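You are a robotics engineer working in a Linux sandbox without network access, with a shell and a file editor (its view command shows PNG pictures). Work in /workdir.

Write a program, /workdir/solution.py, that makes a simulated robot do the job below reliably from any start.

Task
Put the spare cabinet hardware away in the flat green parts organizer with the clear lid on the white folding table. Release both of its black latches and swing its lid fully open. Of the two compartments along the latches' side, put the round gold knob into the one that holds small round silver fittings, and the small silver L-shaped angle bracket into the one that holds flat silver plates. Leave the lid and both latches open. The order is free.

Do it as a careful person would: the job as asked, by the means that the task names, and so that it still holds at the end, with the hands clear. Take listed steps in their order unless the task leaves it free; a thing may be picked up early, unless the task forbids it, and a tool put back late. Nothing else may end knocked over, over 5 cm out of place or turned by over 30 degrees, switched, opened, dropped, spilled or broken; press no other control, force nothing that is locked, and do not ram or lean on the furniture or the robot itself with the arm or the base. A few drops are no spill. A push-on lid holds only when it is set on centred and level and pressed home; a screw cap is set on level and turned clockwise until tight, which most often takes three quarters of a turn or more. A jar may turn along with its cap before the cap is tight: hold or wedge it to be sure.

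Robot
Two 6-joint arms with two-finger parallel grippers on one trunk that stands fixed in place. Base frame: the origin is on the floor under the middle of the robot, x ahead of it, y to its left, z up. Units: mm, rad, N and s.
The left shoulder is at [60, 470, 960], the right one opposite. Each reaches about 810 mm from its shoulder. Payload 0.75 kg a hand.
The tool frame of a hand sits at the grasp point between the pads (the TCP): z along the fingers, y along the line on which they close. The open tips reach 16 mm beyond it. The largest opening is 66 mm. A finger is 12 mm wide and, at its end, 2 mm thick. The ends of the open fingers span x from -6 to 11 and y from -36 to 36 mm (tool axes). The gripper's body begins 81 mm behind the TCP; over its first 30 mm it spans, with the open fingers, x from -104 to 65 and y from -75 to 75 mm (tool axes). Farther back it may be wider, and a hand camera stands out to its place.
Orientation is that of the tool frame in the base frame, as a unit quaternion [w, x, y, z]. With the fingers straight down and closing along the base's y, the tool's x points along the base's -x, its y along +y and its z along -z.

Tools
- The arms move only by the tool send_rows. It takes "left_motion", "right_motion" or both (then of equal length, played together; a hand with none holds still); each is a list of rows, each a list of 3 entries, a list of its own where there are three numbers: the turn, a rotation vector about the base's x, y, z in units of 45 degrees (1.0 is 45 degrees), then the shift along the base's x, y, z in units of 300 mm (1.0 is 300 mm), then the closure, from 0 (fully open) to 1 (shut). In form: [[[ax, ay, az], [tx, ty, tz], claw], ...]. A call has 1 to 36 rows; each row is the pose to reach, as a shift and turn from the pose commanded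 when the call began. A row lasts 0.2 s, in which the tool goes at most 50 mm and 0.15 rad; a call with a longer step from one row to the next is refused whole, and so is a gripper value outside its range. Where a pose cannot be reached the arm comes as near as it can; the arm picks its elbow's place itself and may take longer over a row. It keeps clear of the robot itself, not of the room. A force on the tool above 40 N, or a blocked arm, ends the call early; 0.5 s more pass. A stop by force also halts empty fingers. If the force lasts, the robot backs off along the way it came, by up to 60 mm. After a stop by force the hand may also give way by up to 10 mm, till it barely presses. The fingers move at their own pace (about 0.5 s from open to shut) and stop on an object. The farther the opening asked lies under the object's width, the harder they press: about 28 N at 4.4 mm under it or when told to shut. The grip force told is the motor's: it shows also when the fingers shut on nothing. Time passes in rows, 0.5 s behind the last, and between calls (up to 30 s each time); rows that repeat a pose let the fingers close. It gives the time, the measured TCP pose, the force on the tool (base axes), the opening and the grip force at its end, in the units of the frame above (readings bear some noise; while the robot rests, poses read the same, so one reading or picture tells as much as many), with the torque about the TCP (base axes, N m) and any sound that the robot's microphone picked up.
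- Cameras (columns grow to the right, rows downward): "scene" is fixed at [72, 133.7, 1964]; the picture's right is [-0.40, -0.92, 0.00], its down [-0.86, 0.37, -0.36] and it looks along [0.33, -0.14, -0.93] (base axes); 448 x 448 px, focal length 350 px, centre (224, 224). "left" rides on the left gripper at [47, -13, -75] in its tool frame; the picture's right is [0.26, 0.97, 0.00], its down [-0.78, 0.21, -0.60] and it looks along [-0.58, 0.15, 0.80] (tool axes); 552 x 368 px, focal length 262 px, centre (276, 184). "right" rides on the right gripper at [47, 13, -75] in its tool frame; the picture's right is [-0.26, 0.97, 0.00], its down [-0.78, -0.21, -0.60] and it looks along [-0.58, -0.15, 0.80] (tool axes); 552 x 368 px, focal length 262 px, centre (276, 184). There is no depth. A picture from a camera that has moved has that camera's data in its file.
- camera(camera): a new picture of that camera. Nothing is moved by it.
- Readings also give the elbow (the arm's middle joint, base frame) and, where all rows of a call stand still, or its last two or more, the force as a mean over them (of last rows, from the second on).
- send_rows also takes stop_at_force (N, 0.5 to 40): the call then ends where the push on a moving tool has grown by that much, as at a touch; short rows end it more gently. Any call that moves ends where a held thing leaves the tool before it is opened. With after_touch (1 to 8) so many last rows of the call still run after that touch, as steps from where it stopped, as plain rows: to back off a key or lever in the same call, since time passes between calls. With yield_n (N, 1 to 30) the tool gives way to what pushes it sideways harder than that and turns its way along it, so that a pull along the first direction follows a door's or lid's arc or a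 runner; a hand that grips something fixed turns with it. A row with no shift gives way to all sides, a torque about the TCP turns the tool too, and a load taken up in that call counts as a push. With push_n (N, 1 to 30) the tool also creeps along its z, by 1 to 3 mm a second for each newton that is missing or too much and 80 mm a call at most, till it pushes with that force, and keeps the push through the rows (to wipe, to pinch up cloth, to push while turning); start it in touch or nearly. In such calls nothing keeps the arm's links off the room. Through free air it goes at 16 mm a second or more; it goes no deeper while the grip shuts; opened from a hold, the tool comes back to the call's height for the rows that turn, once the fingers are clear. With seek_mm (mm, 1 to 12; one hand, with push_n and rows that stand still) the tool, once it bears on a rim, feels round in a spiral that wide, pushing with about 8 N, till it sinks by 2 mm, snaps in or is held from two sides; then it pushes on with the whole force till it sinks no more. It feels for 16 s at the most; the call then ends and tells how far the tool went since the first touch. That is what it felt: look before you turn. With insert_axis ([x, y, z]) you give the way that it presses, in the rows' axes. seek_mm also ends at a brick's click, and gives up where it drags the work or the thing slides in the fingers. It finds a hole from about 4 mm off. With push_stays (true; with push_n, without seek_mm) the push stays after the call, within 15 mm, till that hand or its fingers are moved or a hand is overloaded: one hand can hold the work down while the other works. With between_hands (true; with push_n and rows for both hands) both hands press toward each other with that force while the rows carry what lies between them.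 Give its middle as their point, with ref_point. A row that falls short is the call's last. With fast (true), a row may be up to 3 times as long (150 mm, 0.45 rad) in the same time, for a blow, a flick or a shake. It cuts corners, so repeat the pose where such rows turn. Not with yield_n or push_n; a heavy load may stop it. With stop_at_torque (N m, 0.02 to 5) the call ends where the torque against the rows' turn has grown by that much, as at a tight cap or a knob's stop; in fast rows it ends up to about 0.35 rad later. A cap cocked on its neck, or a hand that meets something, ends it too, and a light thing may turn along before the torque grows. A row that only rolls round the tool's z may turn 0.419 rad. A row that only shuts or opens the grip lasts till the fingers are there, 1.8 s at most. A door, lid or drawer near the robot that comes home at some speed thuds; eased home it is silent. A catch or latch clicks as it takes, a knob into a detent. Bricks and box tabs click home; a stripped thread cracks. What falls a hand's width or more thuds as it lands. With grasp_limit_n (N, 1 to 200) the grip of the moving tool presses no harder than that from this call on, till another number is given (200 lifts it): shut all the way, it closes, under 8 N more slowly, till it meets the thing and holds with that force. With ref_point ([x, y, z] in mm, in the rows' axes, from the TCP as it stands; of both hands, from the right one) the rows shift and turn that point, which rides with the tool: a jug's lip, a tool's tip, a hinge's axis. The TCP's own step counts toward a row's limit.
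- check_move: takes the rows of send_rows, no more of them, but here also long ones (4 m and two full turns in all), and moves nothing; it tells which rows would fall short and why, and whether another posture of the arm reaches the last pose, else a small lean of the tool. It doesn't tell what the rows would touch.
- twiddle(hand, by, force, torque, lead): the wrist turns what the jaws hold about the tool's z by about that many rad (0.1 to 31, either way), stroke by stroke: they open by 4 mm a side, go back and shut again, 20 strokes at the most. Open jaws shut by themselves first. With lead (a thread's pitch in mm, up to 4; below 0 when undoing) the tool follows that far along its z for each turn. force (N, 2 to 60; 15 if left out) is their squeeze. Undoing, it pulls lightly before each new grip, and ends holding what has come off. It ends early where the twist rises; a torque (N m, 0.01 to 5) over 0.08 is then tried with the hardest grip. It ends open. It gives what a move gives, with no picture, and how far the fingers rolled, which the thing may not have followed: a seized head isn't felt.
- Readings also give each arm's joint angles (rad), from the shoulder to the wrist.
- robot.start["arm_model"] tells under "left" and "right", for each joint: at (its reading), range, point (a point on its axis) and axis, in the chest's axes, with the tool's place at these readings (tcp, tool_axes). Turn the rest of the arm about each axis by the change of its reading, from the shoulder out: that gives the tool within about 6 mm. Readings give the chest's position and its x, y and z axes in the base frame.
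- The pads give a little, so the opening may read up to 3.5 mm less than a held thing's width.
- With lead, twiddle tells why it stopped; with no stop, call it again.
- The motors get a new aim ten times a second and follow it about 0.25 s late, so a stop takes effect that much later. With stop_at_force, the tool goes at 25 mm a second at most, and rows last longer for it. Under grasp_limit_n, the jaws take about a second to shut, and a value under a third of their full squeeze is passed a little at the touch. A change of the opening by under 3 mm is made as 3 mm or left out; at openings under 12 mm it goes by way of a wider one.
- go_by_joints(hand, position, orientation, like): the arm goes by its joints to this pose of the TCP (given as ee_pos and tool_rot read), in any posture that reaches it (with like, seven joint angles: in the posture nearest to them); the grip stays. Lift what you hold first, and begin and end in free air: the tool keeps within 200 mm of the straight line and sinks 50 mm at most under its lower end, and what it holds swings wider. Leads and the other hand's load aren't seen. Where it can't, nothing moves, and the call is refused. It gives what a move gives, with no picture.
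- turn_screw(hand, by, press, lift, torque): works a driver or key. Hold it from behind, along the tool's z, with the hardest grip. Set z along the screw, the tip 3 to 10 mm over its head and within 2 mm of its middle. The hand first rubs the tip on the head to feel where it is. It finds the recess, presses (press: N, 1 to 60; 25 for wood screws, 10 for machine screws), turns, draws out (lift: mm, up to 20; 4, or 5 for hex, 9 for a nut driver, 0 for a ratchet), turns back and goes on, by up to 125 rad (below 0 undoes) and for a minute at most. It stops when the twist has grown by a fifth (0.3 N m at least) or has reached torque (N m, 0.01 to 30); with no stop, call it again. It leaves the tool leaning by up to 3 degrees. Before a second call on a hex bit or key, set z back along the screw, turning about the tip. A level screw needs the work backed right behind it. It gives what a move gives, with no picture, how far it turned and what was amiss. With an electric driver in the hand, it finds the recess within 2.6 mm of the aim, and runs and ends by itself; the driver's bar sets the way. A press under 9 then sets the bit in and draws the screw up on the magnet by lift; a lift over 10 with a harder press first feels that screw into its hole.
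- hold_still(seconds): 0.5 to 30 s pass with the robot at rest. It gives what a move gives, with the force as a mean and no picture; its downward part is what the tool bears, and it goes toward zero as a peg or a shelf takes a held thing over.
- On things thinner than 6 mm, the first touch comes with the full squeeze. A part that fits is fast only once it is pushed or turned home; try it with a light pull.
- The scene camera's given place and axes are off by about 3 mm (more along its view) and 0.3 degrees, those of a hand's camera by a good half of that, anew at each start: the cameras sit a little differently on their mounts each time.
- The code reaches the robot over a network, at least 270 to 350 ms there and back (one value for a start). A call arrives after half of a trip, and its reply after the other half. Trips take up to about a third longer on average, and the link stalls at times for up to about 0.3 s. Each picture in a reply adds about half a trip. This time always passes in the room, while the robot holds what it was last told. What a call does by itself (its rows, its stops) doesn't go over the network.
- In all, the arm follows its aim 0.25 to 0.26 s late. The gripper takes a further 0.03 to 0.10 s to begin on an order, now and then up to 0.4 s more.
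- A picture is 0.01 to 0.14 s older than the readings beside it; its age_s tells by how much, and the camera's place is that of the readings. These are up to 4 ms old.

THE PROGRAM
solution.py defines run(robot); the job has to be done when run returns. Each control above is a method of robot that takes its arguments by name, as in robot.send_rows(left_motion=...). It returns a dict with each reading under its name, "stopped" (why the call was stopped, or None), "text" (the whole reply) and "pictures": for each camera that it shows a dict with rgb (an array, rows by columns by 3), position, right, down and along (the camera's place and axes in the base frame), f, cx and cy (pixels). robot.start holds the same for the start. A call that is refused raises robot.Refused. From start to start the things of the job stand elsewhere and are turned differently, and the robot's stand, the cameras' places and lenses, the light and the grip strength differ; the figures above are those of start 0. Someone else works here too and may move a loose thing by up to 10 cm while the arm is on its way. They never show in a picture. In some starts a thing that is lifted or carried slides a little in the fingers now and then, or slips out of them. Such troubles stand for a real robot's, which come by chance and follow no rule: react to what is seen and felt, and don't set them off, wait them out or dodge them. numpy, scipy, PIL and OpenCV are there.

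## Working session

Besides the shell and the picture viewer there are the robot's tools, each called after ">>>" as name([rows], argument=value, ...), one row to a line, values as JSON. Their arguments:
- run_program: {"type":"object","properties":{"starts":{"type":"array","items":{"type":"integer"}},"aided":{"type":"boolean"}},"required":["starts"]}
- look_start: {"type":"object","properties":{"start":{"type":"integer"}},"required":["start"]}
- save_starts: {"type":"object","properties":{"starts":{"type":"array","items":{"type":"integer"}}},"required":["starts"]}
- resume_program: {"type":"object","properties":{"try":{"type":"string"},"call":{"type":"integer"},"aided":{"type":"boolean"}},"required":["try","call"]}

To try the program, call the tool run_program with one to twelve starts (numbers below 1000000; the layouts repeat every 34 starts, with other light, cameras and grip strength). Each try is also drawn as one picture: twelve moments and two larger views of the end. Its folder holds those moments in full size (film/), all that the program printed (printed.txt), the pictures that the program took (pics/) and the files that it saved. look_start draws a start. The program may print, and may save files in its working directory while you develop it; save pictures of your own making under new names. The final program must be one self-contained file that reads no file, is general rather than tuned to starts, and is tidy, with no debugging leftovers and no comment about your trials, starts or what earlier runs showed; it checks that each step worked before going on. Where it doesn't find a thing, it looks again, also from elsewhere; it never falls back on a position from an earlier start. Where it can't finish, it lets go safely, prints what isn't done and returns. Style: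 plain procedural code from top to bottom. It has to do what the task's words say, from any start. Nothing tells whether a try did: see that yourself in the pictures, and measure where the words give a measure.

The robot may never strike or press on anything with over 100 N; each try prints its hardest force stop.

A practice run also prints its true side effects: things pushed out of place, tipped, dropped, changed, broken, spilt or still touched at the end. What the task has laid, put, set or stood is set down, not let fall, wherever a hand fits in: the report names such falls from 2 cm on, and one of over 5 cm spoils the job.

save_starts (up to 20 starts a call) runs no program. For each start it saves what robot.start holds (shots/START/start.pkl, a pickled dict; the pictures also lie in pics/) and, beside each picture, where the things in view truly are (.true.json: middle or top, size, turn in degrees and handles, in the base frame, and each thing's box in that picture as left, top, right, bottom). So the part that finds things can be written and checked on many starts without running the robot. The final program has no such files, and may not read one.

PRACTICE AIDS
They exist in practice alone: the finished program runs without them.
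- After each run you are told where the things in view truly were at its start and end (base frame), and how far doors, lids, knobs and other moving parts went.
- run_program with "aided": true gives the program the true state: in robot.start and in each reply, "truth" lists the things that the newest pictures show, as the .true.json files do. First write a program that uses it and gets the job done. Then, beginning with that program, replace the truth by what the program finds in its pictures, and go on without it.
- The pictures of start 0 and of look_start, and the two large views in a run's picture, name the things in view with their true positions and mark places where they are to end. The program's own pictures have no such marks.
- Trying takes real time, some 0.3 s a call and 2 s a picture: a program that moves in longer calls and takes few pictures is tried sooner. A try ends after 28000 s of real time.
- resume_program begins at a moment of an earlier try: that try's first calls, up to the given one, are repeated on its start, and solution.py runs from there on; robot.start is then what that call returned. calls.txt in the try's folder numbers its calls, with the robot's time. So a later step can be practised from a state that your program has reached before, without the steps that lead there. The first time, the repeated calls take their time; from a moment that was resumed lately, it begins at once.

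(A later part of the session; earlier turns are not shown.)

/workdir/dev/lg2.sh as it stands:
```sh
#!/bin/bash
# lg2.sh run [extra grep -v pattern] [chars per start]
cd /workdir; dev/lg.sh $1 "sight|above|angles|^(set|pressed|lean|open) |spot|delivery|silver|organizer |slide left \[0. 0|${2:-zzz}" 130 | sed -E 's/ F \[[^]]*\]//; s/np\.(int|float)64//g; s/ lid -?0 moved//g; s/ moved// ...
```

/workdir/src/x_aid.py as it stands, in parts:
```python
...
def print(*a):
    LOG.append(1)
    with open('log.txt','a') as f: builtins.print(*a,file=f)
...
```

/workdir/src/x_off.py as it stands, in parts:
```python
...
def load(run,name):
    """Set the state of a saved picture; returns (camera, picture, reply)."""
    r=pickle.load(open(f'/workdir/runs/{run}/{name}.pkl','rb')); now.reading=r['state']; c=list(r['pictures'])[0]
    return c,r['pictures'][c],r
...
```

>>> run_program(starts=[19,11,7,22,0,1,3,26], aided=true)

```text
start 19: the program ran to its end; ended at 384 s after 227 calls; force stops 0; side effects: none; picture: runs/029_start19/film.png
truly, at the start (base frame, mm): organizer left latch middle [465.0, 127.0, 957.0], turned to 0.0 degrees (shut 0.0, open 60.0); organizer right latch middle [335.0, 127.0, 957.0], turned to 0.0 degrees (shut 0.0, open 60.0); organizer lid middle [400.0, -31.0, 970.0], turned to -0.0 degrees (shut 0.0, open 105.0); brass cabinet knob middle [408.0, 229.0, 893.0], turned -102.0 degrees; organizer's front right compartment top [343.0, 43.0, 884.0], turned -178.0 degrees; angle bracket middle [326.0, 179.0, 900.0], turned 173.0 degrees; organizer's front left compartment top [457.0, 43.0, 884.0], turned -178.0 degrees; green parts cup middle [370.0, 460.0, 935.0], turned -90.0 degrees; impact driver middle [430.0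, -300.0, 1018.0], turned 10.0 degrees; cam fitting middle [355.0, 475.0, 890.0], turned -95.0 degrees; cam fitting middle [354.0, 446.0, 890.0], turned -88.0 degrees; twist drill bit middle [350.0, -470.0, 884.0], turned -90.0 degrees; cam fitting middle [385.0, 475.0, 890.0], turned -93.0 degrees; cam fitting middle [386.0, 444.0, 890.0], turned -93.0 degrees; impact driver chuck middle [509.0, -286.0, 1071.0], turned to 0.0 degrees (shut 0.0, open 360.0); carpenter pencil middle [367.0, 380.0, 883.0], turned 0.0 degrees
truly, at the end (base frame, mm): organizer left latch middle [438.0, 187.0, 941.0], turned to 60.0 degrees (shut 0.0, open 60.0); organizer right latch middle [308.0, 179.0, 941.0], turned to 60.0 degrees (shut 0.0, open 60.0); organizer lid middle [396.0, -215.0, 1107.0], turned to 103.1 degrees (shut 0.0, open 105.0); brass cabinet knob middle [321.0, 74.0, 897.0], turned -88.0 degrees; organizer's front right compartment top [323.0, 68.0, 884.0], turned -175.0 degrees; angle bracket middle [437.0, 72.0, 907.0], turned -27.0 degrees; organizer's front left compartment top [437.0, 75.0, 884.0], turned -175.0 degrees; green parts cup middle [370.0, 460.0, 935.0], turned -90.0 degrees; twist drill bit middle [350.0, -470.0, 884.0], turned -90.0 degrees; impact driver middle [430.0, -300.0, 1018.0], turned 10.0 degrees; carpenter pencil middle [367.0, 380.0, 883.0], turned 0.0 degrees; lid middle [600.0, -490.0, 1120.0], turned -90.0 degrees; cup hinge middle [400.0, 300.0, 888.0], turned -30.0 degrees; water bottle middle [600.0, -490.0, 1001.0], turned -90.0 degrees; impact driver battery middle [435.0, -299.0, 908.0], turned 10.0 degrees
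truly, parts that move: organizer left latch turns from 0 (shut) to 60 (open) degrees: 0 at the start, 0 to 60 on the way, 60 at the end; organizer right latch turns from 0 (shut) to 60 (open) degrees: 0 at the start, 0 to 60 on the way, 60 at the end; organizer lid turns from 0 (shut) to 105 (open) degrees: -0 at the start, -0 to 103.1 on the way, 103.1 at the end; impact driver chuck turns from 0 (shut) to 360 (open) degrees: 0 at the start, 0 to 0 on the way, 0 at the end; open hinge carton right flap turns from 0 (shut) to 120 (open) degrees: 92 at the start, 92 to 92.1 on the way, 92.1 at the end; open hinge carton front flap turns from 0 (shut) to 120 (open) degrees: 61.9 at the start, 61.3 to 61.9 on the way, 61.3 at the end
cpu 60 t 381

start 11: the program ran to its end; ended at 517 s after 264 calls; force stops 1, the hardest at 45 N; side effects: hinge carton front flap was changed; hinge carton right flap was changed; picture: runs/029_start11/film.png
truly, at the start (base frame, mm): organizer left latch middle [328.0, -107.0, 957.0], turned to 0.0 degrees (shut 0.0, open 60.0); organizer right latch middle [457.0, -117.0, 957.0], turned to 0.0 degrees (shut 0.0, open 60.0); organizer lid middle [406.0, 45.0, 970.0], turned to -0.0 degrees (shut 0.0, open 105.0); brass cabinet knob middle [382.0, 277.0, 893.0], turned -122.0 degrees; organizer's front right compartment top [456.0, -33.0, 884.0], turned -3.0 degrees; angle bracket middle [311.0, 272.0, 900.0], turned 131.0 degrees; organizer's front left compartment top [343.0, -24.0, 884.0], turned -3.0 degrees; green parts cup middle [320.0, 510.0, 935.0], turned -90.0 degrees; lid middle [550.0, -440.0, 1120.0], turned -90.0 degrees; impact driver middle [380.0, -250.0, 1018.0], turned 10.0 degrees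; cam fitting middle [304.0, 496.0, 890.0], turned -88.0 degrees; cam fitting middle [336.0, 494.0, 890.0], turned -93.0 degrees; cam fitting middle [305.0, 525.0, 890.0], turned -95.0 degrees; cam fitting middle [335.0, 525.0, 890.0], turned -93.0 degrees; carpenter pencil middle [317.0, 430.0, 883.0], turned 0.0 degrees; twist drill bit middle [300.0, -420.0, 884.0], turned -90.0 degrees
truly, at the end (base frame, mm): organizer left latch middle [272.0, -119.0, 941.0], turned to 60.0 degrees (shut 0.0, open 60.0); organizer right latch middle [399.0, -147.0, 941.0], turned to 60.0 degrees (shut 0.0, open 60.0); organizer lid middle [422.0, 261.0, 1105.0], turned to 105.0 degrees (shut 0.0, open 105.0); brass cabinet knob middle [414.0, -38.0, 897.0], turned -89.0 degrees; organizer's front right compartment top [415.0, -37.0, 884.0], turned -10.0 degrees; angle bracket middle [299.0, -10.0, 907.0], turned -150.0 degrees; organizer's front left compartment top [304.0, -12.0, 884.0], turned -10.0 degrees; green parts cup middle [320.0, 510.0, 935.0], turned -90.0 degrees; twist drill bit middle [300.0, -420.0, 884.0], turned -90.0 degrees; carpenter pencil middle [318.0, 430.0, 883.0], turned 0.0 degrees; plinth clip pack middle [404.0, 641.0, 896.0], turned 2.0 degrees; impact driver middle [380.0, -250.0, 1018.0], turned 10.0 degrees; cup hinge middle [350.0, 350.0, 888.0], turned -30.0 degrees; water bottle middle [550.0, -440.0, 1001.0], turned -90.0 degrees; impact driver chuck middle [459.0, -236.0, 1071.0], turned to 0.0 degrees (shut 0.0, open 360.0); hinge pack middle [510.0, 425.0, 919.0], turned 9.0 degrees
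truly, parts that move: organizer left latch turns from 0 (shut) to 60 (open) degrees: 0 at the start, 0 to 60 on the way, 60 at the end; organizer right latch turns from 0 (shut) to 60 (open) degrees: 0 at the start, 0 to 60 on the way, 60 at the end; organizer lid turns from 0 (shut) to 105 (open) degrees: -0 at the start, -0 to 105 on the way, 105 at the end; impact driver chuck turns from 0 (shut) to 360 (open) degrees: 0 at the start, 0 to 0 on the way, 0 at the end; open hinge carton front flap turns from 0 (shut) to 120 (open) degrees: 62 at the start, 26.7 to 62 on the way, 26.7 at the end; open hinge carton right flap turns from 0 (shut) to 120 (open) degrees: 92 at the start, 0.2 to 92.1 on the way, 0.2 at the end; impact driver battery release catch turns from 0 (shut) to 14 (open) degrees: -0 at the start, -0 to -0 on the way, -0 at the end; impact driver direction switch slides from 0 (shut) to 7 (open) mm: 0 at the start, 0 to 0 on the way, 0 at the end
cpu 133 t 515

start 7: the program ran to its end; ended at 1303 s after 659 calls; force stops 1, the hardest at 40 N; side effects: water bottle tipped; water bottle was pushed out of place; picture: runs/029_start7/film.png
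truly, at the start (base frame, mm): organizer left latch middle [419.0, -166.0, 957.0], turned to 0.0 degrees (shut 0.0, open 60.0); organizer right latch middle [548.0, -179.0, 957.0], turned to 0.0 degrees (shut 0.0, open 60.0); organizer lid middle [500.0, -16.0, 970.0], turned to -0.0 degrees (shut 0.0, open 105.0); brass cabinet knob middle [458.0, 212.0, 893.0], turned -1.0 degrees; organizer's front right compartment top [549.0, -95.0, 884.0], turned -4.0 degrees; angle bracket middle [323.0, 211.0, 900.0], turned -96.0 degrees; green parts cup middle [370.0, 460.0, 935.0], turned -90.0 degrees; impact driver middle [430.0, -300.0, 1018.0], turned 10.0 degrees; cam fitting middle [355.0, 475.0, 890.0], turned -95.0 degrees; cam fitting middle [354.0, 446.0, 890.0], turned -88.0 degrees; twist drill bit middle [350.0, -470.0, 884.0], turned -90.0 degrees; cam fitting middle [385.0, 475.0, 890.0], turned -93.0 degrees; cam fitting middle [386.0, 444.0, 890.0], turned -93.0 degrees; impact driver chuck middle [509.0, -286.0, 1071.0], turned to 0.0 degrees (shut 0.0, open 360.0); carpenter pencil middle [367.0, 380.0, 883.0], turned 0.0 degrees; lid middle [600.0, -490.0, 1120.0], turned -90.0 degrees
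truly, at the end (base frame, mm): organizer left latch middle [339.0, -161.0, 941.0], turned to 60.0 degrees (shut 0.0, open 60.0); organizer right latch middle [461.0, -206.0, 941.0], turned to 60.0 degrees (shut 0.0, open 60.0); organizer lid middle [540.0, 195.0, 1105.0], turned to 105.0 degrees (shut 0.0, open 105.0); brass cabinet knob middle [485.0, -107.0, 897.0], turned 131.0 degrees; organizer's front right compartment top [492.0, -99.0, 884.0], turned -18.0 degrees; angle bracket middle [340.0, 224.0, 900.0], turned -84.0 degrees; organizer's front left compartment top [385.0, -59.0, 884.0], turned -18.0 degrees; green parts cup middle [370.0, 460.0, 935.0], turned -90.0 degrees; twist drill bit middle [350.0, -470.0, 884.0], turned -90.0 degrees; plinth clip pack middle [450.0, 590.0, 896.0], turned 0.0 degrees; impact driver middle [430.0, -300.0, 1018.0], turned 10.0 degrees; carpenter pencil middle [368.0, 380.0, 883.0], turned 0.0 degrees; impact driver chuck middle [509.0, -286.0, 1071.0], turned to 0.0 degrees (shut 0.0, open 360.0); cup hinge middle [400.0, 300.0, 888.0], turned -30.0 degrees; impact driver battery middle [435.0, -299.0, 908.0], turned 10.0 degrees
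truly, parts that move: organizer left latch turns from 0 (shut) to 60 (open) degrees: 0 at the start, 0 to 60 on the way, 60 at the end; organizer right latch turns from 0 (shut) to 60 (open) degrees: 0 at the start, 0 to 60 on the way, 60 at the end; organizer lid turns from 0 (shut) to 105 (open) degrees: -0 at the start, -0 to 105 on the way, 105 at the end; impact driver chuck turns from 0 (shut) to 360 (open) degrees: 0 at the start, 0 to 0 on the way, 0 at the end; impact driver direction switch slides from 0 (shut) to 7 (open) mm: 0 at the start, 0 to 0 on the way, 0 at the end; impact driver battery release catch turns from 0 (shut) to 14 (open) degrees: -0 at the start, -0 to -0 on the way, -0 at the end; impact driver trigger slides from 0 (shut) to 8 (open) mm: -0 at the start, -0 to -0 on the way, -0 at the end; blue drill direction switch slides from 0 (shut) to 7 (open) mm: 0 at the start, 0 to 0 on the way, 0 at the end
TROUBLE the bracket can't be picked up
TROUBLE the bracket can't be picked up
TROUBLE the bracket can't be picked up
cpu 146 t 1302

start 22: the program ran to its end; ended at 671 s after 370 calls; force stops 3, the hardest at 40 N; side effects: none; picture: runs/029_start22/film.png
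truly, at the start (base frame, mm): organizer left latch middle [459.0, -210.0, 957.0], turned to 0.0 degrees (shut 0.0, open 60.0); organizer right latch middle [588.0, -192.0, 957.0], turned to 0.0 degrees (shut 0.0, open 60.0); organizer lid middle [501.0, -45.0, 970.0], turned to -0.0 degrees (shut 0.0, open 105.0); brass cabinet knob middle [544.0, 229.0, 893.0], turned -97.0 degrees; organizer's front right compartment top [568.0, -110.0, 884.0], turned 10.0 degrees; angle bracket middle [431.0, 207.0, 900.0], turned -24.0 degrees; organizer's front left compartment top [455.0, -126.0, 884.0], turned 10.0 degrees; green parts cup middle [470.0, 460.0, 935.0], turned -90.0 degrees; impact driver middle [530.0, -300.0, 1018.0], turned 10.0 degrees; twist drill bit middle [450.0, -470.0, 884.0], turned -90.0 degrees; cam fitting middle [485.0, 475.0, 890.0], turned -93.0 degrees; cam fitting middle [486.0, 444.0, 890.0], turned -93.0 degrees; carpenter pencil middle [467.0, 380.0, 883.0], turned 0.0 degrees; impact driver chuck middle [609.0, -286.0, 1071.0], turned to 0.0 degrees (shut 0.0, open 360.0); cup hinge middle [500.0, 300.0, 888.0], turned -30.0 degrees; impact driver battery middle [535.0, -299.0, 908.0], turned 10.0 degrees
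truly, at the end (base frame, mm): organizer left latch middle [412.0, -190.0, 941.0], turned to 60.0 degrees (shut 0.0, open 60.0); organizer right latch middle [540.0, -209.0, 941.0], turned to 60.0 degrees (shut 0.0, open 60.0); organizer lid middle [533.0, 197.0, 1106.0], turned to 103.8 degrees (shut 0.0, open 105.0); brass cabinet knob middle [558.0, -99.0, 897.0], turned 147.0 degrees; organizer's front right compartment top [548.0, -97.0, 884.0], turned -6.0 degrees; angle bracket middle [441.0, -72.0, 912.0], turned 58.0 degrees; organizer's front left compartment top [436.0, -81.0, 884.0], turned -6.0 degrees; green parts cup middle [470.0, 460.0, 935.0], turned -90.0 degrees; twist drill bit middle [450.0, -470.0, 884.0], turned -90.0 degrees; impact driver middle [530.0, -300.0, 1018.0], turned 10.0 degrees; carpenter pencil middle [468.0, 380.0, 883.0], turned 0.0 degrees; plinth clip pack middle [550.0, 590.0, 896.0], turned 0.0 degrees
truly, parts that move: organizer left latch turns from 0 (shut) to 60 (open) degrees: 0 at the start, 0 to 60 on the way, 60 at the end; organizer right latch turns from 0 (shut) to 60 (open) degrees: 0 at the start, 0 to 60 on the way, 60 at the end; organizer lid turns from 0 (shut) to 105 (open) degrees: -0 at the start, -0 to 105 on the way, 103.8 at the end; impact driver chuck turns from 0 (shut) to 360 (open) degrees: 0 at the start, 0 to 0 on the way, 0 at the end; impact driver battery release catch turns from 0 (shut) to 14 (open) degrees: -0 at the start, -0 to -0 on the way, -0 at the end; impact driver direction switch slides from 0 (shut) to 7 (open) mm: 0 at the start, 0 to 0 on the way, 0 at the end; impact driver trigger slides from 0 (shut) to 8 (open) mm: -0 at the start, -0 to -0 on the way, -0 at the end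; blue drill direction switch slides from 0 (shut) to 7 (open) mm: 0 at the start, 0 to 0 on the way, 0 at the end
cpu 103 t 669

start 0: the program ran to its end; ended at 415 s after 244 calls; force stops 0; side effects: none; picture: runs/029_start0/film.png
truly, at the start (base frame, mm): organizer left latch middle [516.0, 66.0, 957.0], turned to 0.0 degrees (shut 0.0, open 60.0); organizer right latch middle [386.0, 71.0, 957.0], turned to 0.0 degrees (shut 0.0, open 60.0); organizer lid middle [445.0, -89.0, 970.0], turned to -0.0 degrees (shut 0.0, open 105.0); brass cabinet knob middle [444.0, 148.0, 893.0], turned 87.0 degrees; angle bracket middle [509.0, 147.0, 900.0], turned -115.0 degrees; organizer's front left compartment top [505.0, -17.0, 884.0], turned 180.0 degrees; impact driver middle [480.0, -350.0, 1018.0], turned 10.0 degrees; green parts cup middle [420.0, 410.0, 935.0], turned -90.0 degrees; twist drill bit middle [400.0, -520.0, 884.0], turned -90.0 degrees; cam fitting middle [435.0, 425.0, 890.0], turned -93.0 degrees; impact driver chuck middle [559.0, -336.0, 1071.0], turned to 0.0 degrees (shut 0.0, open 360.0); cam fitting middle [436.0, 394.0, 890.0], turned -93.0 degrees; carpenter pencil middle [417.0, 330.0, 883.0], turned 0.0 degrees; impact driver battery middle [485.0, -349.0, 908.0], turned 10.0 degrees; plinth clip pack middle [500.0, 540.0, 896.0], turned 0.0 degrees; lid middle [650.0, -540.0, 1120.0], turned -90.0 degrees
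truly, at the end (base frame, mm): organizer left latch middle [475.0, 130.0, 941.0], turned to 60.0 degrees (shut 0.0, open 60.0); organizer right latch middle [346.0, 119.0, 941.0], turned to 60.0 degrees (shut 0.0, open 60.0); organizer lid middle [447.0, -273.0, 1107.0], turned to 103.2 degrees (shut 0.0, open 105.0); brass cabinet knob middle [362.0, 12.0, 897.0], turned 73.0 degrees; organizer's front right compartment top [364.0, 8.0, 884.0], turned -173.0 degrees; angle bracket middle [477.0, 23.0, 907.0], turned -119.0 degrees; organizer's front left compartment top [478.0, 19.0, 884.0], turned -173.0 degrees; twist drill bit middle [400.0, -520.0, 884.0], turned -90.0 degrees; green parts cup middle [420.0, 410.0, 935.0], turned -90.0 degrees; impact driver middle [480.0, -350.0, 1018.0], turned 10.0 degrees; plinth clip pack middle [500.0, 540.0, 896.0], turned 0.0 degrees; impact driver chuck middle [559.0, -336.0, 1071.0], turned to 0.0 degrees (shut 0.0, open 360.0); lid middle [650.0, -540.0, 1120.0], turned -90.0 degrees; carpenter pencil middle [418.0, 330.0, 883.0], turned 0.0 degrees; impact driver battery middle [485.0, -349.0, 908.0], turned 10.0 degrees
truly, parts that move: organizer left latch turns from 0 (shut) to 60 (open) degrees: 0 at the start, 0 to 60 on the way, 60 at the end; organizer right latch turns from 0 (shut) to 60 (open) degrees: 0 at the start, 0 to 60 on the way, 60 at the end; organizer lid turns from 0 (shut) to 105 (open) degrees: -0 at the start, -0 to 103.2 on the way, 103.2 at the end; impact driver chuck turns from 0 (shut) to 360 (open) degrees: 0 at the start, 0 to 0 on the way, 0 at the end; open hinge carton front flap turns from 0 (shut) to 120 (open) degrees: 62 at the start, 61.4 to 62 on the way, 61.4 at the end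; open hinge carton right flap turns from 0 (shut) to 120 (open) degrees: 92 at the start, 92 to 92 on the way, 92 at the end; impact driver direction switch slides from 0 (shut) to 7 (open) mm: 0 at the start, 0 to 0 on the way, 0 at the end; impact driver trigger slides from 0 (shut) to 8 (open) mm: -0 at the start, -0 to -0 on the way, -0 at the end
cpu 77 t 414

start 1: the program ran to its end; ended at 471 s after 284 calls; force stops 8, the hardest at 40 N; side effects: none; picture: runs/029_start1/film.png
truly, at the start (base frame, mm): organizer left latch middle [467.0, 89.0, 957.0], turned to 0.0 degrees (shut 0.0, open 60.0); organizer right latch middle [337.0, 79.0, 957.0], turned to 0.0 degrees (shut 0.0, open 60.0); organizer lid middle [414.0, -73.0, 970.0], turned to -0.0 degrees (shut 0.0, open 105.0); brass cabinet knob middle [405.0, 222.0, 893.0], turned 88.0 degrees; organizer's front right compartment top [351.0, -3.0, 884.0], turned -174.0 degrees; angle bracket middle [339.0, 206.0, 900.0], turned -102.0 degrees; green parts cup middle [370.0, 460.0, 935.0], turned -90.0 degrees; impact driver middle [430.0, -300.0, 1018.0], turned 10.0 degrees; cam fitting middle [355.0, 475.0, 890.0], turned -95.0 degrees; cam fitting middle [354.0, 446.0, 890.0], turned -88.0 degrees; twist drill bit middle [350.0, -470.0, 884.0], turned -90.0 degrees; cam fitting middle [385.0, 475.0, 890.0], turned -93.0 degrees; cam fitting middle [386.0, 444.0, 890.0], turned -93.0 degrees; impact driver chuck middle [509.0, -286.0, 1071.0], turned to 0.0 degrees (shut 0.0, open 360.0); carpenter pencil middle [367.0, 380.0, 883.0], turned 0.0 degrees; lid middle [600.0, -490.0, 1120.0], turned -90.0 degrees
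truly, at the end (base frame, mm): organizer left latch middle [438.0, 159.0, 941.0], turned to 60.0 degrees (shut 0.0, open 60.0); organizer right latch middle [309.0, 138.0, 941.0], turned to 60.0 degrees (shut 0.0, open 60.0); organizer lid middle [438.0, -250.0, 1105.0], turned to 105.0 degrees (shut 0.0, open 105.0); brass cabinet knob middle [336.0, 30.0, 897.0], turned 60.0 degrees; organizer's front right compartment top [335.0, 29.0, 884.0], turned -169.0 degrees; angle bracket middle [449.0, 48.0, 909.0], turned -132.0 degrees; organizer's front left compartment top [447.0, 48.0, 884.0], turned -169.0 degrees; green parts cup middle [370.0, 460.0, 935.0], turned -90.0 degrees; twist drill bit middle [350.0, -470.0, 884.0], turned -90.0 degrees; impact driver middle [430.0, -300.0, 1018.0], turned 10.0 degrees; lid middle [600.0, -490.0, 1120.0], turned -90.0 degrees; carpenter pencil middle [368.0, 380.0, 883.0], turned 0.0 degrees; impact driver chuck middle [509.0, -286.0, 1071.0], turned to 0.0 degrees (shut 0.0, open 360.0); water bottle middle [600.0, -490.0, 1001.0], turned -90.0 degrees; impact driver battery middle [435.0, -299.0, 908.0], turned 10.0 degrees; cup hinge middle [400.0, 300.0, 888.0], turned -30.0 degrees
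truly, parts that move: organizer left latch turns from 0 (shut) to 60 (open) degrees: 0 at the start, 0 to 60 on the way, 60 at the end; organizer right latch turns from 0 (shut) to 60 (open) degrees: 0 at the start, 0 to 60 on the way, 60 at the end; organizer lid turns from 0 (shut) to 105 (open) degrees: -0 at the start, -0 to 105 on the way, 105 at the end; impact driver chuck turns from 0 (shut) to 360 (open) degrees: 0 at the start, 0 to 0 on the way, 0 at the end; impact driver battery release catch turns from 0 (shut) to 14 (open) degrees: -0 at the start, -0 to -0 on the way, -0 at the end
cpu 64 t 468

start 3: the program ran to its end; ended at 283 s after 116 calls; force stops 0; side effects: none; picture: runs/029_start3/film.png
truly, at the start (base frame, mm): organizer left latch middle [600.0, -196.0, 957.0], turned to 0.0 degrees (shut 0.0, open 60.0); organizer right latch middle [518.0, -96.0, 957.0], turned to 0.0 degrees (shut 0.0, open 60.0); organizer lid middle [437.0, -246.0, 970.0], turned to -0.0 degrees (shut 0.0, open 105.0); brass cabinet knob middle [444.0, 15.0, 893.0], turned -28.0 degrees; organizer's front right compartment top [458.0, -155.0, 884.0], turned 131.0 degrees; angle bracket middle [345.0, 3.0, 900.0], turned -180.0 degrees; impact driver middle [430.0, -500.0, 1018.0], turned 10.0 degrees; impact driver chuck middle [509.0, -486.0, 1071.0], turned to 0.0 degrees (shut 0.0, open 360.0); impact driver battery middle [435.0, -499.0, 908.0], turned 10.0 degrees; door damper middle [390.0, -364.0, 891.0], turned 131.0 degrees; plinth clip pack middle [450.0, 390.0, 896.0], turned 0.0 degrees; impact driver battery release catch middle [494.0, -489.0, 908.0], turned to -0.0 degrees (shut 0.0, open 14.0); green parts cup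 middle [370.0, 260.0, 935.0], turned -90.0 degrees; fluted dowel middle [330.0, -291.0, 889.0], turned 134.0 degrees; door damper middle [439.0, -324.0, 891.0], turned 133.0 degrees; fluted dowel middle [301.0, -254.0, 889.0], turned 127.0 degrees
truly, at the end (base frame, mm): organizer left latch middle [600.0, -196.0, 957.0], turned to 0.0 degrees (shut 0.0, open 60.0); organizer right latch middle [518.0, -96.0, 957.0], turned to 0.0 degrees (shut 0.0, open 60.0); organizer lid middle [437.0, -246.0, 970.0], turned to -0.0 degrees (shut 0.0, open 105.0); brass cabinet knob middle [444.0, 15.0, 893.0], turned -28.0 degrees; organizer's front right compartment top [458.0, -155.0, 884.0], turned 131.0 degrees; angle bracket middle [345.0, 3.0, 900.0], turned -180.0 degrees; impact driver middle [430.0, -500.0, 1018.0], turned 10.0 degrees; impact driver chuck middle [509.0, -486.0, 1071.0], turned to 0.0 degrees (shut 0.0, open 360.0); twist drill bit middle [350.0, -670.0, 884.0], turned -90.0 degrees; impact driver battery middle [435.0, -499.0, 908.0], turned 10.0 degrees; lid middle [600.0, -690.0, 1120.0], turned -90.0 degrees; door damper middle [390.0, -364.0, 891.0], turned 131.0 degrees; impact driver battery release catch middle [494.0, -489.0, 908.0], turned to -0.0 degrees (shut 0.0, open 14.0); plinth clip pack middle [450.0, 390.0, 896.0], turned 0.0 degrees; door damper middle [439.0, -324.0, 891.0], turned 133.0 degrees; green parts cup middle [370.0, 260.0, 935.0], turned -90.0 degrees
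truly, parts that move: organizer left latch turns from 0 (shut) to 60 (open) degrees: 0 at the start, 0 to 0 on the way, 0 at the end; organizer right latch turns from 0 (shut) to 60 (open) degrees: 0 at the start, 0 to 0 on the way, 0 at the end; organizer lid turns from 0 (shut) to 105 (open) degrees: -0 at the start, -0 to -0 on the way, -0 at the end; impact driver chuck turns from 0 (shut) to 360 (open) degrees: 0 at the start, 0 to 0 on the way, 0 at the end; impact driver battery release catch turns from 0 (shut) to 14 (open) degrees: -0 at the start, -0 to -0 on the way, -0 at the end
TROUBLE a latch doesn't open
TROUBLE a latch doesn't open
TROUBLE a latch doesn't open
cpu 210 t 282

start 26: the program ran to its end; ended at 548 s after 263 calls; force stops 0; side effects: none; picture: runs/029_start26/film.png
truly, at the start (base frame, mm): organizer left latch middle [478.0, -144.0, 957.0], turned to 0.0 degrees (shut 0.0, open 60.0); organizer right latch middle [559.0, -43.0, 957.0], turned to 0.0 degrees (shut 0.0, open 60.0); organizer lid middle [395.0, 5.0, 970.0], turned to -0.0 degrees (shut 0.0, open 105.0); brass cabinet knob middle [364.0, 255.0, 893.0], turned -137.0 degrees; organizer's front right compartment top [489.0, 3.0, 884.0], turned 53.0 degrees; angle bracket middle [288.0, 237.0, 900.0], turned 34.0 degrees; green parts cup middle [320.0, 510.0, 935.0], turned -90.0 degrees; lid middle [550.0, -440.0, 1120.0], turned -90.0 degrees; impact driver middle [380.0, -250.0, 1018.0], turned 10.0 degrees; cam fitting middle [304.0, 496.0, 890.0], turned -88.0 degrees; cam fitting middle [336.0, 494.0, 890.0], turned -93.0 degrees; cam fitting middle [305.0, 525.0, 890.0], turned -95.0 degrees; cam fitting middle [335.0, 525.0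, 890.0], turned -93.0 degrees; carpenter pencil middle [317.0, 430.0, 883.0], turned 0.0 degrees; twist drill bit middle [300.0, -420.0, 884.0], turned -90.0 degrees; impact driver chuck middle [459.0, -236.0, 1071.0], turned to 0.0 degrees (shut 0.0, open 360.0)
truly, at the end (base frame, mm): organizer left latch middle [478.0, -144.0, 957.0], turned to 0.0 degrees (shut 0.0, open 60.0); organizer right latch middle [559.0, -43.0, 957.0], turned to 0.0 degrees (shut 0.0, open 60.0); organizer lid middle [395.0, 5.0, 970.0], turned to -0.0 degrees (shut 0.0, open 105.0); brass cabinet knob middle [540.0, -338.0, 894.0], turned 111.0 degrees; organizer's front right compartment top [489.0, 3.0, 884.0], turned 53.0 degrees; angle bracket middle [256.0, 11.0, 994.0], turned 19.0 degrees; organizer's front left compartment top [417.0, -86.0, 884.0], turned 53.0 degrees; green parts cup middle [320.0, 510.0, 935.0], turned -90.0 degrees; cam fitting middle [305.0, 525.0, 890.0], turned -95.0 degrees; cam fitting middle [335.0, 525.0, 890.0], turned -93.0 degrees; carpenter pencil middle [318.0, 430.0, 883.0], turned 0.0 degrees; plinth clip pack middle [400.0, 640.0, 896.0], turned 0.0 degrees; twist drill bit middle [300.0, -420.0, 884.0], turned -90.0 degrees; impact driver direction switch middle [391.0, -252.0, 1039.0], slid to 0.0 (shut 0.0, open 7.0); impact driver middle [380.0, -250.0, 1018.0], turned 10.0 degrees; cup hinge middle [350.0, 350.0, 888.0], turned -30.0 degrees
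truly, parts that move: organizer left latch turns from 0 (shut) to 60 (open) degrees: 0 at the start, 0 to 0 on the way, 0 at the end; organizer right latch turns from 0 (shut) to 60 (open) degrees: 0 at the start, 0 to 0 on the way, 0 at the end; organizer lid turns from 0 (shut) to 105 (open) degrees: -0 at the start, -0 to -0 on the way, -0 at the end; impact driver chuck turns from 0 (shut) to 360 (open) degrees: 0 at the start, 0 to 0 on the way, 0 at the end; open hinge carton front flap turns from 0 (shut) to 120 (open) degrees: 62 at the start, 62 to 62 on the way, 62 at the end; impact driver trigger slides from 0 (shut) to 8 (open) mm: -0 at the start, -0 to -0 on the way, -0 at the end; impact driver battery release catch turns from 0 (shut) to 14 (open) degrees: -0 at the start, -0 to -0 on the way, -0 at the end; impact driver direction switch slides from 0 (shut) to 7 (open) mm: 0 at the start, 0 to 0 on the way, 0 at the end
TROUBLE the bracket can't be picked up
TROUBLE the bracket can't be picked up
TROUBLE the bracket can't be picked up
cpu 70 t 547
```

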